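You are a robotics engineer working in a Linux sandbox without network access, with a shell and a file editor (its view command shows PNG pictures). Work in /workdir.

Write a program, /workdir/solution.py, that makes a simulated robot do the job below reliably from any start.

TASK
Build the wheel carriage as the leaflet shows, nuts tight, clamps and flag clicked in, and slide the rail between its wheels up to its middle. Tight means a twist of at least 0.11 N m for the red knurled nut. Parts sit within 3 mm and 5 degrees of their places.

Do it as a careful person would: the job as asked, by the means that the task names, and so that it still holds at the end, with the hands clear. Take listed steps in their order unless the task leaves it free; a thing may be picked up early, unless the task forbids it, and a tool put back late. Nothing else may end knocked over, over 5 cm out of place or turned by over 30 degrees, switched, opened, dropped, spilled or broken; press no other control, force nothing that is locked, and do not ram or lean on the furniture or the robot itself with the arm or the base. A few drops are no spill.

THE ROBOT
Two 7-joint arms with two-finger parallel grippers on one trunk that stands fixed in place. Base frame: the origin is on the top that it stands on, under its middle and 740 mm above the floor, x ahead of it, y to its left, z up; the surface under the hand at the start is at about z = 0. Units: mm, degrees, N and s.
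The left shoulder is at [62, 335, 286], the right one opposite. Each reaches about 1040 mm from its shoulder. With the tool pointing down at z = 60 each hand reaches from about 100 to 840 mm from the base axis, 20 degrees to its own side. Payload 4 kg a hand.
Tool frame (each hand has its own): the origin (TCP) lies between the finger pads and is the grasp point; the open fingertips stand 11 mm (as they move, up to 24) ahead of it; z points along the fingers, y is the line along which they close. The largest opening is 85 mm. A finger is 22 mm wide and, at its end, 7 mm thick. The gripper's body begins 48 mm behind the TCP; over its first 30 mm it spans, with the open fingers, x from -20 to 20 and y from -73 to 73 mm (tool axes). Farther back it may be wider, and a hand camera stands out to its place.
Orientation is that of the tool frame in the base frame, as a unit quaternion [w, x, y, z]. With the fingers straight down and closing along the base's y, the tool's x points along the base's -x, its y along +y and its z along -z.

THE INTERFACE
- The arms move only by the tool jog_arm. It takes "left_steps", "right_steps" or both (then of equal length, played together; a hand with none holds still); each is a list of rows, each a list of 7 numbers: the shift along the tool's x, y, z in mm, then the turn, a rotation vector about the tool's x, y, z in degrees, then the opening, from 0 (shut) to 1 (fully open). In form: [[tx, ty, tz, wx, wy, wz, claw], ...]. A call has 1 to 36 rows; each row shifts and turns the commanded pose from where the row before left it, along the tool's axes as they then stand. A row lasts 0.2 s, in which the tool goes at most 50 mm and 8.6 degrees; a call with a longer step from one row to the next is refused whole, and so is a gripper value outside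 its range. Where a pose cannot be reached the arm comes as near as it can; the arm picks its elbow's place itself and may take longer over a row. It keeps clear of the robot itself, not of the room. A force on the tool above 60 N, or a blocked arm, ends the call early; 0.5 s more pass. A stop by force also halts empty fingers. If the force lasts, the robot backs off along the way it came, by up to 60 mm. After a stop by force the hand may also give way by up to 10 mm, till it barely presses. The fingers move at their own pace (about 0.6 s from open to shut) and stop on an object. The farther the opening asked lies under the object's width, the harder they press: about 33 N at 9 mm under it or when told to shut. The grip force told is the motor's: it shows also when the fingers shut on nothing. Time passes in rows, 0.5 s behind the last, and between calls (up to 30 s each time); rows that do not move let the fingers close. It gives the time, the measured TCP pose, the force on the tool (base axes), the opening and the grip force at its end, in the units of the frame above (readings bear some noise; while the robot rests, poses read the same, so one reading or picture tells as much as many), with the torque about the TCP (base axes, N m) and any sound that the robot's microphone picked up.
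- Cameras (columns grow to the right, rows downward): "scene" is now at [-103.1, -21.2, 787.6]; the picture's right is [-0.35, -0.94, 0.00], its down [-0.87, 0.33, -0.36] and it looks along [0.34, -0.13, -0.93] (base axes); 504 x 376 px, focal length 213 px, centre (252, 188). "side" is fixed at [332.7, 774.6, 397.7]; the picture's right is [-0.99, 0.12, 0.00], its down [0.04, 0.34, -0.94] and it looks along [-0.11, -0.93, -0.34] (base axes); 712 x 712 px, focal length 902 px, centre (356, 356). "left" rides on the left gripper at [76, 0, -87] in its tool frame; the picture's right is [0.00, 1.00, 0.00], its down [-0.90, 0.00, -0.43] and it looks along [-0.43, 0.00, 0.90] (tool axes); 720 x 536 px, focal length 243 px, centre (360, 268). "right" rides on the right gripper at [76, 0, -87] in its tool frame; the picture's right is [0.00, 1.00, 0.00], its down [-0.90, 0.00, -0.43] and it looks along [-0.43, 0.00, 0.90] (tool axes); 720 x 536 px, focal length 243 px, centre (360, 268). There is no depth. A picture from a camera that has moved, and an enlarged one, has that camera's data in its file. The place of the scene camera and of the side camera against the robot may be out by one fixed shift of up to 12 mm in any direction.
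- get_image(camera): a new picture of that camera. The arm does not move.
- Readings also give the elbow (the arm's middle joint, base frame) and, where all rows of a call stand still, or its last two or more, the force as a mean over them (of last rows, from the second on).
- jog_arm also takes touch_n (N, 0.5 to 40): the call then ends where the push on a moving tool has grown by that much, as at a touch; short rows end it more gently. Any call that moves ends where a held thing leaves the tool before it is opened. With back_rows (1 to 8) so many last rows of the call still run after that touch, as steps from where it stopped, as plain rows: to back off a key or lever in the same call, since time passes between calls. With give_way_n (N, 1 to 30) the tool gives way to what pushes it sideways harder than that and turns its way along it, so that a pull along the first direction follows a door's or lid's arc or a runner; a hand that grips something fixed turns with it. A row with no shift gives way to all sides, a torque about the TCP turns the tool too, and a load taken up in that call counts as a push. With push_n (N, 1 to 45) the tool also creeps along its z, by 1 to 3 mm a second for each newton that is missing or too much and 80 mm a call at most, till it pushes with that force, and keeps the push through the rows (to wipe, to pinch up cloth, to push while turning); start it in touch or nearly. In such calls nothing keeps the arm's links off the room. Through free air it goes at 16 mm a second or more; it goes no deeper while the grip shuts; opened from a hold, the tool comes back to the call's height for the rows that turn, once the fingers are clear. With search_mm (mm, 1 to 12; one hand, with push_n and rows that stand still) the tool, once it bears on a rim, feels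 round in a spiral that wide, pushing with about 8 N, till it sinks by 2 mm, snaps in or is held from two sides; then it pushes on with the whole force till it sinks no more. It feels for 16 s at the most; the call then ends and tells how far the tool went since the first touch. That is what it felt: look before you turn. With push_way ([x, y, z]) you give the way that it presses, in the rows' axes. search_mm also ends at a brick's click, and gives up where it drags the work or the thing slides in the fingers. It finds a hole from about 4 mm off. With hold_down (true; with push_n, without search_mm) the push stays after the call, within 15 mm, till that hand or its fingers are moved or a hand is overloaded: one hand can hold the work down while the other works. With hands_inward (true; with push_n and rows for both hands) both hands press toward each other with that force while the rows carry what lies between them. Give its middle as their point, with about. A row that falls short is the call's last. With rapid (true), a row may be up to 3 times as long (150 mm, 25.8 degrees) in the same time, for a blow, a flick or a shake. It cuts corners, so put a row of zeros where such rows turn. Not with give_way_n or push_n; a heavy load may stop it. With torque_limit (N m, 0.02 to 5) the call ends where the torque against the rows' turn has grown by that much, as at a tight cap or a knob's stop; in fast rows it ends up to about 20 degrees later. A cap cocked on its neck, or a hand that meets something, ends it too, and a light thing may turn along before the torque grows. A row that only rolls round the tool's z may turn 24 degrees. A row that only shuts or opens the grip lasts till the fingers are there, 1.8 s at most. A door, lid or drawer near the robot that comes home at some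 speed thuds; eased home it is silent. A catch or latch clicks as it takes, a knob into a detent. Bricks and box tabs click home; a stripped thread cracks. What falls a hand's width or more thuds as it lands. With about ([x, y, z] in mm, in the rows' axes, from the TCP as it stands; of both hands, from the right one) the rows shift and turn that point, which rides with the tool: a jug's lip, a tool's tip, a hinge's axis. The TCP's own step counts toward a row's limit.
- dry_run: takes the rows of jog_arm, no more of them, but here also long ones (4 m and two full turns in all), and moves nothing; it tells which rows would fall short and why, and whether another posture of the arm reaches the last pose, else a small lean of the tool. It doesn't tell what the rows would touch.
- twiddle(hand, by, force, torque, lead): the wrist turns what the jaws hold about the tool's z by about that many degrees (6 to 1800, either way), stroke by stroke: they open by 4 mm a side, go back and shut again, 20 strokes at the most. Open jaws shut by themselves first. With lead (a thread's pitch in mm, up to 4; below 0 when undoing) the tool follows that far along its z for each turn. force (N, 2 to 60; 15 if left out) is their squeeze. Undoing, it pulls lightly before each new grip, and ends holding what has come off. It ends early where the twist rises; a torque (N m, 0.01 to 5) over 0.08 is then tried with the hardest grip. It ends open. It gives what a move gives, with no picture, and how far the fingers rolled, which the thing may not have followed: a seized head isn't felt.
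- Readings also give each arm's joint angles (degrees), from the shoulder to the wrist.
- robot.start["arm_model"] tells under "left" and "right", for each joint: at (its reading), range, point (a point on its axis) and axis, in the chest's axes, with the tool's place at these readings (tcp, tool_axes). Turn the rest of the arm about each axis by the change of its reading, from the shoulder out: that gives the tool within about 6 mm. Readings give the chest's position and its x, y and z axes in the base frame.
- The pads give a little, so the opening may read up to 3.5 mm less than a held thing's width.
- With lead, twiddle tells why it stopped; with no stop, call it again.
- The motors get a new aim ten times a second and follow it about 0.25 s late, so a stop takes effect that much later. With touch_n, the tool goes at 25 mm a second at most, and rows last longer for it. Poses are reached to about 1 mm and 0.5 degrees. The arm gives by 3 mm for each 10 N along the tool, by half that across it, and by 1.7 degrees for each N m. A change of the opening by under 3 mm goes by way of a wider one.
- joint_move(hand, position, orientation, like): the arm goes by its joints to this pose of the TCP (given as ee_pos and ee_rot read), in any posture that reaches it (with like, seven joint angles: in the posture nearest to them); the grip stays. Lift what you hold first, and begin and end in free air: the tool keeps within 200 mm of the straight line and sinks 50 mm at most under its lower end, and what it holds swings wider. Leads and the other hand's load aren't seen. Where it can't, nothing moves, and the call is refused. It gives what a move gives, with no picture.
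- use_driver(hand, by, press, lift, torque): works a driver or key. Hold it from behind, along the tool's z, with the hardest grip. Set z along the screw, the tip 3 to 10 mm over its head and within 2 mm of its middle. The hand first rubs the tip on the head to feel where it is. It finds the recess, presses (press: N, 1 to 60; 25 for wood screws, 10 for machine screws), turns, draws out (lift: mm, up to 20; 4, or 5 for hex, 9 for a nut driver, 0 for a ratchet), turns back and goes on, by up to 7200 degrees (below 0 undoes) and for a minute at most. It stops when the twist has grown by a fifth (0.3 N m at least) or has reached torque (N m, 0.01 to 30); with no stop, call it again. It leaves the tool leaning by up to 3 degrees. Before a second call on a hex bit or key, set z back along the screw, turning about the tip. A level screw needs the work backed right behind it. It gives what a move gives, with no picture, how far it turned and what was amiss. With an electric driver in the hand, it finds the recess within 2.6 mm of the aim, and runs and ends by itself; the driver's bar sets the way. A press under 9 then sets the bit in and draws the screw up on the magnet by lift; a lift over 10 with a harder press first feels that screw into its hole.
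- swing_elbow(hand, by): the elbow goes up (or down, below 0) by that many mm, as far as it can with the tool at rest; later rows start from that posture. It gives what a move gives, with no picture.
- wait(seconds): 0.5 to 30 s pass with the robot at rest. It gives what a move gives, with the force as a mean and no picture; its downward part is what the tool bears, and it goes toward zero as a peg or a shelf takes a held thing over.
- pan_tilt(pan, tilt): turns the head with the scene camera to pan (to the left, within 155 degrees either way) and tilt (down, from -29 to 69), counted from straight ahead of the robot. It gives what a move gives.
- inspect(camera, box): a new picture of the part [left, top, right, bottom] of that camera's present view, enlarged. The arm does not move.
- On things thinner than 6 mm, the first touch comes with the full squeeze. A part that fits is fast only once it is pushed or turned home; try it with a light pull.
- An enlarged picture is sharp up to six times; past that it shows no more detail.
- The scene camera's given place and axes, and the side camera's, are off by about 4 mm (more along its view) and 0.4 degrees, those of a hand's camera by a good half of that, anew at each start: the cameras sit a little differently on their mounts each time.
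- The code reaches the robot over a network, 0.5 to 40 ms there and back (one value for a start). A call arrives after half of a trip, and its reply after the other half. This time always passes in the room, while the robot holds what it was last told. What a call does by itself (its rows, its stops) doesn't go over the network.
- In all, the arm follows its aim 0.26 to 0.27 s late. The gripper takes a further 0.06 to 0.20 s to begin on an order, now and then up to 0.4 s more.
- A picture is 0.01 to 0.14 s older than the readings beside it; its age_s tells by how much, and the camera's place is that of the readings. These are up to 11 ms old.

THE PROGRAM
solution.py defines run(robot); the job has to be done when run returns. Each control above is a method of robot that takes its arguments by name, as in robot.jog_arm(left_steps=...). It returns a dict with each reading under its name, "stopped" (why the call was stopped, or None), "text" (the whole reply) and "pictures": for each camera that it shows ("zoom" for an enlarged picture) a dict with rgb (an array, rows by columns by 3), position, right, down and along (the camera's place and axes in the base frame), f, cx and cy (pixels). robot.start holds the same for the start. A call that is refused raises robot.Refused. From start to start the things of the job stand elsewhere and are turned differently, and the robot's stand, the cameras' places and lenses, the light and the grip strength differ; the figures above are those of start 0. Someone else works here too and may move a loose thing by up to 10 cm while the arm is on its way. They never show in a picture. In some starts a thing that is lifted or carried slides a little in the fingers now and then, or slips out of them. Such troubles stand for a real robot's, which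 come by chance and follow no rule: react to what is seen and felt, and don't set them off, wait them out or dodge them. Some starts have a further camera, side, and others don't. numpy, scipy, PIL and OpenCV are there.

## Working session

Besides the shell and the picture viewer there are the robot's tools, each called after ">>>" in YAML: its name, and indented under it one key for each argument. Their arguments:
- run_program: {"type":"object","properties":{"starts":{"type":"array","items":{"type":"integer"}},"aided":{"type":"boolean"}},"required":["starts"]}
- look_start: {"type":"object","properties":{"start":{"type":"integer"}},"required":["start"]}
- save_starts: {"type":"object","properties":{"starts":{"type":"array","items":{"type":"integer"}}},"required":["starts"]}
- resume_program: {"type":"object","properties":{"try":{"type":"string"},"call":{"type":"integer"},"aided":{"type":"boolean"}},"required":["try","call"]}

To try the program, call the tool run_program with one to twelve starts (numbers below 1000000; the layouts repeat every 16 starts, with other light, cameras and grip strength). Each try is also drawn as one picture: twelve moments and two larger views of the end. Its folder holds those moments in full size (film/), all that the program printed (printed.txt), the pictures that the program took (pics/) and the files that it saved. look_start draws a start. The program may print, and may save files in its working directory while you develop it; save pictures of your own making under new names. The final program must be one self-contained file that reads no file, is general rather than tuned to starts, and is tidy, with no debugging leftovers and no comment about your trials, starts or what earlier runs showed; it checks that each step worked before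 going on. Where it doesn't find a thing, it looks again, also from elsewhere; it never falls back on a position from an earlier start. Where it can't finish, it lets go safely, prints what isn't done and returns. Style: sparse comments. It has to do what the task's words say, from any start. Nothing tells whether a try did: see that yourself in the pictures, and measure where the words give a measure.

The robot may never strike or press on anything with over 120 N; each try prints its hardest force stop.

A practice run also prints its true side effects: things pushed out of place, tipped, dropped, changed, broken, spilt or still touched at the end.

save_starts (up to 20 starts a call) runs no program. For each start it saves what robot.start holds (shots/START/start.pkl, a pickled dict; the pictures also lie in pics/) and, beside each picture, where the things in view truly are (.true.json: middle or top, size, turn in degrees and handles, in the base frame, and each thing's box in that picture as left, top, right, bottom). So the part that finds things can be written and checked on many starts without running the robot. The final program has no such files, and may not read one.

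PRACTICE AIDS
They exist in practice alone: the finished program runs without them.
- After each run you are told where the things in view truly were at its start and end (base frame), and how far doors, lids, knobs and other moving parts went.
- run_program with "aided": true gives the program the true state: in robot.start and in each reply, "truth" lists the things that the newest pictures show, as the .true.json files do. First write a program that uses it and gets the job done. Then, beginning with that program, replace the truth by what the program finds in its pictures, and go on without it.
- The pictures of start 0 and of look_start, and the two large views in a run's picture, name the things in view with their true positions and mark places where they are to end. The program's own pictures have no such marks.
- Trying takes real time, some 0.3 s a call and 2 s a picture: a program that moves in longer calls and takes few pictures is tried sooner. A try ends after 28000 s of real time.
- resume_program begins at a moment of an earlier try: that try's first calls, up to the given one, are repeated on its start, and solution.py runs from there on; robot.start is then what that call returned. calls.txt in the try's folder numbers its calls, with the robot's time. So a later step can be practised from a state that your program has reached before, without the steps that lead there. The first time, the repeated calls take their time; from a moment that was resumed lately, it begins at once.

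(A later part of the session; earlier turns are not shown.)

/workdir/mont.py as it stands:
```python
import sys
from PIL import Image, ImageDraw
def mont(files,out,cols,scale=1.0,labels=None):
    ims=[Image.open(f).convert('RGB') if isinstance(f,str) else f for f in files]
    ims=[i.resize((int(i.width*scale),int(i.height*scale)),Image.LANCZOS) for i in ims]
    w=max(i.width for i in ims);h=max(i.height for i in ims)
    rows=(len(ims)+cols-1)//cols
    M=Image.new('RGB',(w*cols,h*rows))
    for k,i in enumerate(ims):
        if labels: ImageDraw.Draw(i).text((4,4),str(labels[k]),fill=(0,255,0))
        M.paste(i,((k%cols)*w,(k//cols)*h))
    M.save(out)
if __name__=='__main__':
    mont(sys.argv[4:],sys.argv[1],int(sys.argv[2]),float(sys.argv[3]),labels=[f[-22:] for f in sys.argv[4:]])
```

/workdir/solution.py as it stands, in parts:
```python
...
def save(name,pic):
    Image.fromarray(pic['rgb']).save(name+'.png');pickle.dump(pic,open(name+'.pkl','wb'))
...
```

```bash
cd /workdir
cat > dev/p1_core.py <<'E'
"""Builds the wheel carriage shown on the leaflet and slides the rail in.

Poses are 4x4 matrices in the base frame. Lengths are in mm, angles in degrees.
"""
import itertools

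import cv2
import numpy as np
from scipy.ndimage import gaussian_filter1d, map_coordinates
from scipy.optimize import least_squares
from scipy.spatial.transform import Rotation


class Trouble(Exception):
    """A step went wrong; it may be tried again."""


# ---------------------------------------------------------------- geometry

UP = np.array([0.0, 0.0, 1.0])
inv = np.linalg.inv
norm = np.linalg.norm


def unit(v):
    return np.asarray(v, float) / max(norm(v), 1e-9)


def wrap(angle, period=360.0):
    return (angle + period / 2) % period - period / 2


def bearing(v):
    return np.degrees(np.arctan2(v[1], v[0]))


def heading(angle):
    return np.array([np.cos(np.radians(angle)), np.sin(np.radians(angle)), 0.0])


def angle_between(a, b):
    return np.degrees(np.arccos(np.clip(unit(a) @ unit(b), -1, 1)))


def shift(x=0.0, y=0.0, z=0.0):
    T = np.eye(4)
    T[:3, 3] = x, y, z
    return T


def turn(x=0.0, y=0.0, z=0.0):
    T = np.eye(4)
    T[:3, :3] = cv2.Rodrigues(np.radians(np.array([x, y, z], float)))[0]
    return T


def rotvec(T):
    return np.degrees(Rotation.from_matrix(T[:3, :3]).as_rotvec())


def level(x, y, z, yaw):
    return shift(x, y, z) @ turn(z=yaw)


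def moved(T, points):
    return np.asarray(points, float) @ T[:3, :3].T + T[:3, 3]


def at(T, position):
    T = T.copy()
    T[:3, 3] = position
    return T


def raised(T, by):
    return shift(z=by) @ T


def swing_to(a, b):
    """The least turn that takes direction a to direction b."""
    axis = np.cross(a, b)
    if norm(axis) < 1e-6:
        axis = np.cross(a, [0.6, 0.8, 0.0])
    return turn(*unit(axis) * angle_between(a, b))


def downward(position, yaw, lean=0.0):
    """Tool pointing down, its camera towards yaw; a lean above 0 tips the wrist to the camera's side."""
    return level(*position, yaw) @ turn(y=lean) @ turn(x=180)


def disc(radius, z, corners=32, centre=(0, 0), phase=0.0):
    a = np.radians(phase) + np.arange(corners) * 2 * np.pi / corners
    return np.stack([centre[0] + radius * np.cos(a), centre[1] + radius * np.sin(a), np.full(corners, float(z))], 1)


def oblong(length, width, z, radius=0.0, centre=(0, 0)):
    points = []
    for k, (sx, sy) in enumerate([(1, 1), (-1, 1), (-1, -1), (1, -1)]):
        middle = np.array([centre[0] + sx * (length / 2 - radius), centre[1] + sy * (width / 2 - radius), z])
        points += [middle + radius * heading(90 * k + a) for a in np.linspace(0, 90, 4 if radius else 1)]
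    return np.array(points)


def block(length, width, low, high, radius=0.0, centre=(0, 0)):
    return np.vstack([oblong(length, width, z, radius, centre) for z in (low, high)])


def lathe(*profile, **options):
    return np.vstack([disc(radius, z, **options) for radius, z in profile])


# ---------------------------------------------------------------- pictures

MOUNT = shift(75.7, 0, -87.2) @ turn(y=-25.5) @ turn(z=90)
HAND_PICTURE = {"f": 243.4, "cx": 360.0, "cy": 268.0}


class View:
    """A picture and its camera; error is how the camera really sits on its mount."""

    def __init__(self, picture, error=None):
        self.rgb, self.f = picture["rgb"], picture["f"]
        self.centre = np.array([picture["cx"], picture["cy"]], float)
        u, _, vt = np.linalg.svd(np.stack([picture[k] for k in ("right", "down", "along")], 1))
        self.told = shift(*picture["position"])
        self.told[:3, :3] = u @ vt
        self.tool = self.told @ inv(MOUNT)
        self.maps = {}
        self.correct(np.zeros(6) if error is None else error)

    def correct(self, error):
        self.camera = self.told @ shift(*error[:3]) @ turn(*error[3:])
        self.eye = self.camera[:3, 3]

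    def project(self, points):
        p = (np.asarray(points, float) - self.eye) @ self.camera[:3, :3]
        return self.centre + self.f * p[..., :2] / np.maximum(p[..., 2:], 1.0)

    def onto(self, pixels, z):
        """Where the rays through these pixels meet the level z."""
        xy = (np.asarray(pixels, float) - self.centre) / self.f
        ray = np.concatenate([xy, np.ones_like(xy[..., :1])], -1) @ self.camera[:3, :3].T
        return self.eye + ray * (z - self.eye[2]) / np.minimum(ray[..., 2:], -1e-3)

    def pixels_per_mm(self, point):
        return self.f / ((point - self.eye) @ self.camera[:3, 2])

    def inside(self, pixels, margin=0):
        size = np.array(self.rgb.shape[1::-1])
        return np.all((pixels > margin) & (pixels < size - margin), -1)

    def cue(self, name):
        """A map that is high on things of the named look."""
        if name not in self.maps:
            r, g, b = np.moveaxis(self.rgb.astype(np.float32) + 6, 2, 0)
            total = r + g + b
            self.maps[name] = {
                "grey": lambda: np.log(b / r),
                "light": lambda: np.log(total),
                "dark": lambda: -np.log(total),
                "blue": lambda: 2 * (b - r) / total,
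                "red": lambda: 2 * (r - g) / total,
                "brass": lambda: np.log(g / b),
            }[name]()
        return self.maps[name]


def sample(image, pixels):
    return map_coordinates(image, [pixels[..., 1] - 0.5, pixels[..., 0] - 0.5], order=1, mode="nearest")


def hull(pixels):
    return cv2.convexHull(pixels.astype(np.float32), returnPoints=False).ravel()


def depth_inside(polygon, pixels):
    """How far pixels lie inside a convex polygon."""
    edge = np.roll(polygon, -1, 0) - polygon
    inward = np.stack([-edge[:, 1], edge[:, 0]], 1) / np.maximum(norm(edge, axis=1), 1e-9)[:, None]
    return np.min(pixels @ inward.T - np.sum(polygon * inward, 1), -1)


def outline(view, T, solids, covers=(), spacing=4.0):
    """Points (in the thing's frame) and picture normals along the visible outline of convex solids."""
    seen = [view.project(moved(T, s)) for s in solids]
    corners = [hull(p) for p in seen]
    polygons = [p[c] for p, c in zip(seen, corners)]
    fronts = [p[hull(p)] for p in (view.project(c) for c in covers)]
    points, normals = [], []
    for k, (solid, a) in enumerate(zip(solids, corners)):
        b = np.roll(a, -1)
        edge = seen[k][b] - seen[k][a]
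        length = np.maximum(norm(edge, axis=1), 1e-9)
        along = np.r_[0, np.cumsum(length)]
        s = np.arange(spacing / 2, along[-1], max(spacing, along[-1] / 400))
        i = np.searchsorted(along, s) - 1
        t = ((s - along[i]) / length[i])[:, None]
        pixels = seen[k][a[i]] + t * edge[i]
        keep = view.inside(pixels, 3)
        for polygon in polygons[:k] + polygons[k + 1:]:
            keep &= depth_inside(polygon, pixels) < -0.5
        for polygon in fronts:
            keep &= depth_inside(polygon, pixels) < -4
        points.append((solid[a[i]] * (1 - t) + solid[b[i]] * t)[keep])
        normals.append((edge[i, ::-1] * [1, -1] / length[i, None])[keep])
    return np.vstack(points), np.vstack(normals)


def find_edges(view, cue, pixels, normals, reach):
    """The strongest fall of the cue near each pixel, along its normal. Without a cue any change counts."""
    s = np.arange(-reach - 2, reach + 2.01, 0.5)
    across = normals[:, ::-1] * [1, -1]
    where = pixels[:, None, None] + s[:, None, None] * normals[:, None, None] + np.arange(-2, 3)[:, None] * across[:, None, None]

    def fall(name):
        return -2 * gaussian_filter1d(sample(view.cue(name), where).mean(2), 1.8, axis=1, order=1)

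    slope = fall(cue) if cue else np.hypot(fall("light"), fall("grey"))
    k = np.argmax((slope * np.exp(-0.5 * (s / reach) ** 2))[:, 4:-4], 1) + 4
    before, peak, after = (slope[np.arange(len(k)), k + d] for d in (-1, 0, 1))
    offset = np.clip(0.5 * (before - after) / np.minimum(before - 2 * peak + after, -1e-9), -1, 1)
    return pixels + normals * (s[k] + offset / 2)[:, None], peak


def fit_edges(views, shape, pose_of, x, reaches, prior=None, covers=(), adjust=None):
    """Refines x so that the shape, a list of (solids, cue) at pose_of(x), lies on the pictures' edges.

    Gives x and the share of the outline that lies on an edge. Reaches are in mm.
    """
    x = np.array(x, float)
    share = 0.0
    for reach in reaches:
        if adjust:
            adjust(x)
        T, matches, total = pose_of(x), [], 0
        for view in views:
            scale = view.pixels_per_mm(T[:3, 3])
            for solids, cue in shape:
                points, normals = outline(view, T, solids, covers)
                total += len(points)
                if len(points):
                    found, strength = find_edges(view, cue, view.project(moved(T, points)), normals, max(reach * scale, 2.0))
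                    keep = strength > 0.012
                    matches.append((view, points[keep], normals[keep], found[keep], scale))
        if sum(len(m[1]) for m in matches) < 12:
            return x, 0.0

        def misses(v):
            if adjust:
                adjust(v)
            pose = pose_of(v)
            return np.concatenate([np.sum((view.project(moved(pose, p)) - found) * n, 1) / scale
                                   for view, p, n, found, scale in matches])

        for _ in range(3):
            weight = 1 / np.sqrt(1 + (misses(x) / max(0.1, reach / 4)) ** 2)
            x = least_squares(lambda v: np.r_[misses(v) * weight, prior(v) if prior else []], x, max_nfev=4).x
        share = np.sum(abs(misses(x)) < 0.3) / total
    return x, share

E
cat > dev/p2_arm.py <<'E'

# ---------------------------------------------------------------- arms

UPPER_ARM, FOREARM, WRIST = 420.8, 314.4, 309.5
FULL_OPENING = 85.0


def tip_length(opening):
    """How far the fingertips stand ahead of the TCP."""
    return np.interp(opening, [0, 18, 24, 40, 58, 68, 85], [24.3, 24.3, 23.9, 22.6, 19.5, 17.1, 11.0])


def swing_and_yaw(T):
    swing = swing_to(-UP, T[:3, 2])
    return rotvec(swing), bearing(swing[:3, :3].T @ T[:3, 0])


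class Arm:
    def __init__(self, robot, side):
        self.robot, self.side = robot, side
        self.sign = 1 if side == "left" else -1
        model = robot.start["arm_model"][side]
        self.shoulder = np.array([*model["point"][0][:2], model["point"][1][2]]) + robot.start["chest position"]
        self.camera_error = np.zeros(6)
        self.calibrated = self.parked = False
        self.opening = FULL_OPENING
        self.note(robot.start)
        self.aim, self.samples = self.pose, 1

    def note(self, reply):
        self.reply = reply
        w, x, y, z = reply[self.side + "_ee_rot"]
        self.pose = shift(*reply[self.side + "_ee_pos"]) @ turn(*np.degrees(Rotation.from_quat([x, y, z, w]).as_rotvec()))
        self.force = np.array(reply[self.side + "_ft_force"])
        self.torque = np.array(reply[self.side + "_torque"])
        self.width = reply[self.side + "_grip_width"]
        self.joints = np.array(reply[self.side + "_joint angles"])
        return reply

    def posture(self, T):
        """Joint angles with the elbow up, and how far (mm or degrees) they keep from their limits."""
        reach = T[:3, 3] - WRIST * T[:3, 2] - self.shoulder
        distance, azimuth = norm(reach), bearing(reach)
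        elbow = np.arccos(np.clip((distance ** 2 - UPPER_ARM ** 2 - FOREARM ** 2) / (2 * UPPER_ARM * FOREARM), -1, 1))
        lift = np.degrees(np.arctan2(norm(reach[:2]), reach[2]) - np.arctan2(FOREARM * np.sin(elbow), UPPER_ARM + FOREARM * np.cos(elbow)))
        W = (turn(z=azimuth) @ turn(y=lift + np.degrees(elbow))).T @ T @ turn(z=180)
        j5, j6, j7 = bearing(W[:2, 2]), angle_between(W[:3, 2], UP), bearing([-W[2, 0], W[2, 1]])
        if abs(j5) > 120:
            j5, j6, j7 = wrap(j5 + 180), -j6, wrap(j7 + 180)
        joints = [-self.sign * azimuth, lift, 0.0, np.degrees(elbow), self.sign * j5, j6, self.sign * j7]
        return joints, min(distance - 246, 725 - distance, 113 - abs(j6), 170 - abs(j7))

    def rows(self, poses, opening):
        rows, last = [], self.aim
        for T in poses:
            step = inv(last) @ T
            rows.append([float(v) for v in (*step[:3, 3], *rotvec(step), np.clip(opening / FULL_OPENING, 0, 1))])
            last = T
        return rows

    def follow(self, poses, still=0, **options):
        """Plays one row a pose, then some still rows. Gives the reason of a stop, or None."""
        poses = list(poses) or [self.aim]
        poses += [poses[-1]] * still
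        for k in range(0, len(poses), 36):
            part, start = poses[k:k + 36], self.aim
            self.note(self.robot.jog_arm(**{self.side + "_steps": self.rows(part, self.opening)}, **options))
            stopped = self.reply["stopped"]
            self.aim = part[-1]
            if stopped and "row's line" in stopped:
                way = unit(part[-1][:3, 3] - start[:3, 3])
                self.aim = at(self.aim, start[:3, 3] + way * (way @ (self.pose[:3, 3] - start[:3, 3])))
            elif stopped or "short" in self.reply["text"] or set(options) - {"touch_n"}:
                self.aim, self.samples = self.pose, 1
            if stopped:
                return stopped
        return None

    def steps(self, start, goal, pace=40.0, turning=7.5):
        rotation = rotvec(inv(start) @ goal)
        way = goal[:3, 3] - start[:3, 3]
        n = int(np.ceil(max(norm(way) / pace, norm(rotation) / turning, 1)))
        return [at(start @ turn(*rotation * k / n), start[:3, 3] + way * k / n) for k in range(1, n + 1)]

    def line(self, goal, pace=30.0, still=0, **options):
        return self.follow(self.steps(self.aim, goal, pace), still, **options)

    def settle(self):
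        """In free air: lets the readings correct what is believed of the commanded pose."""
        self.samples = min(self.samples + 1, 6)
        off = self.pose[:3, 3] - self.aim[:3, 3]
        twist = rotvec(inv(self.aim) @ self.pose)
        gain = 1.0 if norm(off) > 3 or norm(twist) > 1.5 else 1 / self.samples
        self.aim = at(self.aim @ turn(*twist * gain), self.aim[:3, 3] + off * gain)

    def grip(self, opening, still=1):
        self.opening = opening
        self.follow([self.aim], still)
        return self.width

    def rest(self, seconds=0.5):
        self.note(self.robot.wait(seconds=seconds))

    def jump(self, T):
        """Goes by the joints to a pose, with the elbow up."""
        x, y, z, w = Rotation.from_matrix(T[:3, :3]).as_quat()
        self.note(self.robot.joint_move(hand=self.side, position=T[:3, 3].tolist(), orientation=[w, x, y, z],
                                        like=[float(j) for j in self.posture(T)[0]]))
        self.aim, self.samples = (self.pose, 1) if self.reply["stopped"] else (T, 3)

    def sweep(self, start, goal, pace=40.0):
        """Poses from start to goal that keep the wrist out from the shoulder and the last joint off its stop."""
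        (swing_a, yaw_a), (swing_b, yaw_b) = swing_and_yaw(start), swing_and_yaw(goal)
        azimuth_a, azimuth_b = (bearing(T[:3, 3] - WRIST * T[:3, 2] - self.shoulder) for T in (start, goal))
        turning = wrap(yaw_b - azimuth_b) - wrap(yaw_a - azimuth_a) + wrap(azimuth_b - azimuth_a)
        way = goal[:3, 3] - start[:3, 3]
        n = int(np.ceil(max(norm(way) / pace, (abs(turning) + norm(swing_b - swing_a)) / 7.5, 1)))
        poses = []
        for t in np.arange(1, n + 1) / n:
            T = turn(*(swing_a + (swing_b - swing_a) * t)) @ downward([0, 0, 0], yaw_a + turning * t)
            T = at(T, start[:3, 3] + way * t)
            reach = T[:3, 3] - WRIST * T[:3, 2] - self.shoulder
            lack = np.sqrt(max(255 ** 2 - reach[2] ** 2, 0)) - norm(reach[:2])
            if lack > 0 and t < 1:
                T = shift(*heading(bearing(reach)) * lack) @ T
            poses += self.steps(poses[-1] if poses else start, T, 48, 8.4)
        return poses

    def look(self, point=None, span=None):
        """A picture; with a point, enlarged round it till it is about span mm high."""
        if point is None:
            return View(self.robot.get_image(camera=self.side)["pictures"][self.side], self.camera_error)
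        p = moved(inv(self.pose @ MOUNT @ shift(*self.camera_error[:3])), point)
        scale = HAND_PICTURE["f"] / p[2]
        size = np.array([720, 536]) / np.clip(536 / (span * scale), 1.2, 6)
        corner = np.clip([HAND_PICTURE["cx"], HAND_PICTURE["cy"]] + p[:2] * scale - size / 2, 0, [720, 536] - size)
        box = [int(v) for v in (*corner, *(corner + size))]
        return View(self.robot.inspect(camera=self.side, box=box)["pictures"]["zoom"], self.camera_error)

E
cat > dev/dbg.py <<'E'

import pickle as _pk
from PIL import Image as _Im
np.set_printoptions(precision=2, suppress=True, linewidth=200)
def keep(name, view):
    view.maps = {}
    _Im.fromarray(view.rgb).save(name + '.png'); _pk.dump(view.__dict__, open(name + '.pkl', 'wb'))
def side_zoom(robot, P, z, name, side=None):
    v = View(side or robot.start['pictures']['side']); u = v.project(np.array(P, float)); s = np.array(v.rgb.shape[1::-1]) / z
    c = np.clip(u - s / 2, 0, np.array(v.rgb.shape[1::-1]) - s)
    w = View(robot.inspect(camera='side', box=[int(x) for x in (*c, *(c + s))])['pictures']['zoom']); keep(name, w); return w
def say(a, what=''):
    t = a.reply['text']; extra = [l for l in t.split('\n') if not l.startswith(('left_', 'right_', 'chest', 'head', 'time_s', 'left joints', 'right joints'))]
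    print(f"[{a.reply['time_s']}] {what}: p {a.pose[:3,3]} off {a.pose[:3,3]-a.aim[:3,3]} F {a.force} M {a.torque} w {a.width} g {a.reply[a.side+'_grasp_force']}", ' | '.join(extra)[:330])
E
cat > mk.sh <<'E'
#!/bin/bash
cd /workdir; cat dev/p[0-9]_*.py "$@" > solution.py; python3 -c "import ast;ast.parse(open('solution.py').read())"
E
chmod +x mk.sh; cat > dev/x1.py <<'E'

def travel(a, goal, z=125):
    s = a.aim; up = at(s, [*s[:2,3], max(z, s[2,3])]); over = at(goal, [*goal[:2,3], max(z, goal[2,3])])
    r = a.follow(a.steps(s, up) + a.sweep(up, over) + a.steps(over, goal, 30), 3); a.settle(); return r
JIG = level(244.73, 9.83, 0, -90.16)
B = moved(JIG, [[0,-20.9,0],[22,20.9,0],[-22,20.9,0]])
def run(robot):
    side = robot.start['pictures']['side']
    L, R = Arm(robot,'left'), Arm(robot,'right')
    L.jump(downward(L.shoulder*[1,1,0] + heading(0)*170 + UP*450, 0))
    R.jump(downward([300,-20,200], 60)); a = R; a.camera_error = np.array([0.65,1.81,0.77,-0.11,-0.06,0.17])
    jobs = [('hex',[136,154],12,0,16,74),('sp',[220.7,-101],11.5,1,16,None),('sp',[368,-171],11.5,2,16,None),
            ('wh',[204,130],24,0,26,None),('wh',[302,149.8],24,1,26,None),('wh',[197,193],24,2,26,None),
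            ('sp',[150,101],11.5,0,36,None),('sp',[298,272],11.5,1,36,None),('sp',[105,-145],11.5,2,36,None)]
    for n,(kind,p,d,b,seat,yaw) in enumerate(jobs):
        arm = R
        az = bearing(np.array([*p,0])-a.shoulder)
        if yaw is None: yaw = az
        if n == 8: yaw = 0
        lean = 0 if n != 8 else 0
        if n == 8:
            R.jump(downward(R.shoulder*[1,1,0] + heading(0)*170 + UP*450, 0)); a = L; L.jump(downward([250,-20,200], -40))
        G = downward([*p, tip_length(d)+1.2], yaw)
        a.opening = d+12
        travel(a, raised(G,70)); keep(f'{n}_hover', a.look([*p,5],50))
        a.line(raised(G,18)); a.line(G, 4, 2, touch_n=5); say(a,'at grasp')
        a.grip(0); say(a,'shut'); keep(f'{n}_shut', a.look([*p,5],40))
        yawb = bearing(JIG[:3,3]-B[b]) 
        if abs(wrap(yawb - bearing(B[b]-a.shoulder)))>100: yawb += 180
        over = downward([*B[b,:2], 64+G[2,3]+3], yawb)
        travel(a, over); say(a,'over'); keep(f'{n}_over', a.look(moved(a.pose,[0,0,22]),40))
        a.line(raised(over,-12), 1.5, touch_n=6); say(a,'entered')
        a.line(raised(over,-3-64+seat-2), 4, touch_n=8); say(a,'seat')
        a.grip(d+8); say(a,'open')
        a.line(over, 20); keep(f'{n}_after', a.look([*B[b,:2],seat+10],70))
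    travel(a, downward([200,-20,200], -40))
    side_zoom(robot,[245,10,40],5,'side')
E
./mk.sh dev/dbg.py dev/x1.py
```

```text
(no output)
```

>>> run_program:
  starts: [0]

```text
start 0: the program ran to its end; ended at 200 s after 123 calls; force stops 0; side effects: none; picture: runs/010_start0/film.png
truly, at the start (base frame, mm): round spacer middle [105.0, -145.0, 5.0], turned -13.0 degrees; guide wheel middle [204.0, 130.0, 5.0], turned 12.0 degrees; round spacer middle [368.0, -171.0, 5.0], turned -142.0 degrees; round spacer middle [150.0, 101.0, 5.0], turned -128.0 degrees; guide wheel middle [302.0, 150.0, 5.0], turned -77.0 degrees; round spacer middle [221.0, -101.0, 5.0], turned 37.0 degrees; guide wheel middle [197.0, 193.0, 5.0], turned -104.0 degrees; round spacer middle [298.0, 272.0, 5.0], turned -90.0 degrees; hex spacer middle [136.0, 154.0, 5.0], turned -16.0 degrees; top plate middle [267.0, -190.0, 18.0], turned -87.0 degrees; slotted rail middle [391.0, 28.0, 10.0], turned -95.0 degrees; red knurled nut middle [153.0, -44.0, 6.0], turned -106.0 degrees; red knurled nut middle [133.0, -90.0, 6.0], turned 38.0 degrees; red knurled nut middle [160.0, -203.0, 6.0], turned -102.0 degrees; belt clamp middle [254.0, -256.0, 16.0], turned -87.0 degrees; belt clamp middle [256.0, -291.0, 16.0], turned -87.0 degrees
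truly, at the end (base frame, mm): round spacer middle [266.0, 32.0, 41.0], turned -147.0 degrees; guide wheel middle [224.0, 9.0, 21.0], turned -61.0 degrees; round spacer middle [266.0, 32.0, 21.0], turned -123.0 degrees; round spacer middle [224.0, 9.0, 31.0], turned 150.0 degrees; guide wheel middle [266.0, -13.0, 31.0], turned -7.0 degrees; round spacer middle [266.0, -12.0, 21.0], turned 115.0 degrees; guide wheel middle [266.0, 31.0, 31.0], turned -129.0 degrees; round spacer middle [266.0, -13.0, 41.0], turned -46.0 degrees; hex spacer middle [77.0, 155.0, 5.0], turned -10.0 degrees; top plate middle [267.0, -190.0, 18.0], turned -87.0 degrees; slotted rail middle [391.0, 28.0, 10.0], turned -95.0 degrees; red knurled nut middle [153.0, -44.0, 6.0], turned -106.0 degrees; red knurled nut middle [133.0, -90.0, 6.0], turned 38.0 degrees; red knurled nut middle [160.0, -203.0, 6.0], turned -102.0 degrees; belt clamp middle [254.0, -256.0, 16.0], turned -87.0 degrees; belt clamp middle [256.0, -291.0, 16.0], turned -87.0 degrees
7 -0.4 ] F [ 0.  -0.1 -0.5] M [-0.01  0.01 -0.01] w 24.0 g 32.4 
[128.8] seat: p [266.   31.7  51.8] off [ 0.31 -0.07  0.  ] F [0.3 0.3 0.5] M [-0.02  0.01  0.02] w 24.0 g 32.7 stopped in row 8 (right hand): the force on the tool changed by as much as was asked; the commanded pose now lies on the row's line, as far along as the tool got
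[130.2] open: p [266.   31.7  51.7] off [ 0.31 -0.07 -0.1 ] F [-0.6  0.9 -1.1] M [-0.01 -0.02  0.  ] w 32.2 g 0.0 
[137.2] at grasp: p [151.  100.8  25. ] off [ 1.  -0.2 -0.5] F [ 0.8  0.2 -0.1] M [ 0.02  0.   -0.01] w 24.0 g 0.1 
[138.6] shut: p [151.  100.8  25. ] off [ 1.  -0.2 -0.5] F [-0.1 -0.6 -0.4] M [-0.02  0.01 -0.04] w 12.2 g 32.6 
[143.1] over: p [224.   10.1  92.3] off [ 0.14  0.18 -0.17] F [0.5 0.7 1. ] M [0.   0.01 0.  ] w 12.2 g 32.9 
[145.5] entered: p [223.9   9.6  80.7] off [ 0.07 -0.29  0.2 ] F [0.4 0.  0.1] M [ 0.02 -0.03  0.  ] w 12.2 g 32.7 
[147.2] seat: p [224.1  10.   59.8] off [0.27 0.11 0.3 ] F [ 0.1  0.1 -0.4] M [-0.05 -0.01  0.  ] w 12.2 g 33.0 
[148.6] open: p [224.2  10.   59.8] off [0.37 0.11 0.3 ] F [ 0.3  0.5 -0.1] M [0.02 0.01 0.01] w 20.1 g 0.0 
[156.4] at grasp: p [298.1 272.4  25.5] off [0.1 0.4 0. ] F [0.4 1.3 0. ] M [-0.02  0.02  0.01] w 24.0 g 0.1 
[157.5] shut: p [298.6 272.2  25.6] off [0.6 0.2 0.1] F [ 0.4  0.2 -0.2] M [-0.01  0.   -0.05] w 12.0 g 32.9 
[161.7] over: p [265.1 -12.8  92.8] off [-0.39 -0.48  0.25] F [-0.5 -0.2 -0.5] M [ 0.01  0.01 -0.03] w 12.0 g 32.8 
[164.2] entered: p [266.2 -12.4  80.8] off [ 0.63 -0.17  0.3 ] F [-1.3  0.7  0.2] M [ 0.01  0.   -0.04] w 12.0 g 32.5 
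[166.0] seat: p [266.1 -12.4  61.3] off [ 0.53 -0.17  1.8 ] F [0.3 2.6 2.1] M [0.05 0.01 0.01] w 12.0 g 32.6 
[167.1] open: p [266.  -12.5  61. ] off [ 0.43 -0.27  1.5 ] F [0.  0.  0.2] M [-0.01  0.01 -0.02] w 19.7 g 0.1 
[182.0] at grasp: p [ 105.2 -145.6   26.2] off [ 0.2 -0.6  0.7] F [ 0.  -0.4 -0.2] M [-0.01  0.01  0.02] w 22.8 g 0.1 
[183.3] shut: p [ 105.2 -145.7   26.2] off [ 0.2 -0.7  0.7] F [-0.2  0.6 -0.3] M [ 0.02 -0.01  0.01] w 11.6 g 32.7 
[189.3] over: p [266.5  31.5  92.4] off [ 0.65 -0.22 -0.08] F [ 0.3 -0.2 -0.6] M [ 0.04 -0.03  0.01] w 11.6 g 33.0 
[191.6] entered: p [266.3  31.8  81.1] off [0.61 0.03 0.6 ] F [ 0.4 -1.1 -0.5] M [ 0.04 -0.02  0.  ] w 11.6 g 32.7 
[193.4] seat: p [266.4  31.7  62.3] off [ 0.71 -0.07  2.8 ] F [-0.5  1.3  5.3] M [-0.02  0.02  0.  ] w 11.6 g 33.0 
[195.0] open: p [266.3  31.8  62.4] off [0.61 0.03 2.9 ] F [-0.7  0.6  0.1] M [0.03 0.   0.03] w 19.9 g 0.0
```

```bash
cd /workdir; d=runs/010_start0; cut -c1-135 $d/printed.txt | head -24; python3 mont.py v/a.png 4 0.55 $d/{0_hover,0_shut,1_hover,1_shut,1_over,4_shut,4_over,4_after,7_shut,7_over,8_after,side}.png
```

```text
[21.9] at grasp: p [135.4 153.6  26. ] off [-0.6 -0.4  0.5] F [-0.2  0.4 -0.1] M [ 0.02  0.01 -0.02] w 24.5 g 0.1 
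[23.3] shut: p [135.4 153.6  25.9] off [-0.6 -0.4  0.4] F [-0.2  0.2  0.7] M [ 0.   -0.01  0.02] w 0.0 g 23.6 
[27.7] over: p [223.3   9.4  93.7] off [-0.42 -0.39  0.96] F [-0.6  0.6  0.4] M [ 0.03  0.   -0.01] w 0.0 g 23.5 
[29.9] entered: p [223.7   9.2  87.7] off [-0.07 -0.63 -0.01] F [-0.8 -0.6  0.8] M [-0.02 -0.01 -0.02] w 0.0 g 23.2 stopped in row 8 (r
[31.0] seat: p [223.8   9.3  87.7] off [ 0.03 -0.53 -0.  ] F [ 0.9 -0.2  0.9] M [-0.01  0.    0.  ] w 0.0 g 22.9 stopped in row 3 (righ
[32.4] open: p [223.8   9.3  87.6] off [ 0.03 -0.53 -0.1 ] F [0.  0.6 0.5] M [-0.01 -0.02 -0.01] w 20.1 g 0.0 
[39.7] at grasp: p [ 221.1 -101.3   24.4] off [ 0.4 -0.3 -1.1] F [-0.5  0.  -0.2] M [0.01 0.   0.  ] w 23.9 g 0.1 
[41.0] shut: p [ 221.  -101.    25.7] off [0.3 0.  0.2] F [ 0.1  0.5 -0.2] M [ 0.01  0.02 -0.02] w 12.0 g 33.6 
[45.6] over: p [266.4 -12.   91. ] off [ 0.69  0.19 -1.25] F [0.1 0.6 0.2] M [0.01 0.03 0.01] w 12.0 g 33.1 
[48.0] entered: p [265.6 -12.   79.7] off [ 0.03  0.23 -0.8 ] F [-0.1 -0.9  0.4] M [ 0.01  0.01 -0.03] w 12.0 g 32.9 
[50.8] seat: p [265.8 -12.7  41.6] off [ 0.23 -0.47  2.1 ] F [-1.2 -0.2  4.9] M [-0.04  0.08 -0.01] w 12.0 g 33.3 
[52.3] open: p [265.7 -12.9  41.6] off [ 0.13 -0.67  2.1 ] F [-0.5 -0.5 -0.7] M [0.02 0.   0.01] w 19.7 g 0.1 
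[61.4] at grasp: p [ 367.8 -170.5   25.3] off [-0.2  0.5 -0.2] F [-0.2 -0.4 -0.2] M [ 0.01  0.03 -0.02] w 23.3 g 0.1 
[62.8] shut: p [ 367.8 -170.5   25.3] off [-0.2  0.5 -0.2] F [-0.5  0.2 -0.5] M [0.   0.   0.02] w 11.8 g 33.1 
[66.3] over: p [264.8  31.   93. ] off [-0.74 -0.64  0.42] F [0.1 0.2 0.3] M [-0.02  0.02 -0.01] w 11.8 g 32.8 
[68.9] entered: p [265.6  31.9  80.8] off [-0.09  0.13  0.3 ] F [-0.6  0.2 -0.1] M [-0.02  0.    0.05] w 11.8 g 33.3 
[71.7] seat: p [266.1  31.7  41.2] off [ 0.41 -0.07  1.7 ] F [ 0.4 -0.4  0.6] M [-0.01  0.02  0.01] w 11.8 g 32.9 
[72.8] open: p [266.1  31.6  41.1] off [ 0.41 -0.17  1.6 ] F [ 0.7 -0.3 -0.1] M [-0.01  0.03  0.  ] w 19.9 g 0.1 
[79.7] at grasp: p [204.5 129.8  26.6] off [ 0.5 -0.2  1.5] F [-0.5  0.2  0.6] M [ 0.    0.   -0.03] w 35.9 g 0.0 
[81.1] shut: p [204.5 129.7  26.5] off [ 0.5 -0.3  1.4] F [1.  0.5 0.3] M [ 0.    0.01 -0.01] w 23.9 g 32.5 
[85.5] over: p [223.7  10.1  92.9] off [-0.11  0.18  0.67] F [ 0.1  0.  -0.1] M [ 0.01 -0.01 -0.02] w 23.9 g 32.8 
[88.0] entered: p [224.1  11.   81.3] off [0.27 1.11 1.2 ] F [-0.7 -0.9  0.4] M [-0.01 -0.01 -0.03] w 23.9 g 32.8 
[90.2] seat: p [224.4   9.9  49.7] off [0.57 0.01 0.6 ] F [-0.2  0.3  0.3] M [-0.03  0.01  0.01] w 23.9 g 32.9 
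[91.5] open: p [224.5   9.9  49.8] off [0.67 0.01 0.7 ] F [ 0.9 -0.9 -0.3] M [-0.02 -0.01  0.03] w 31.5 g 0.0 
```

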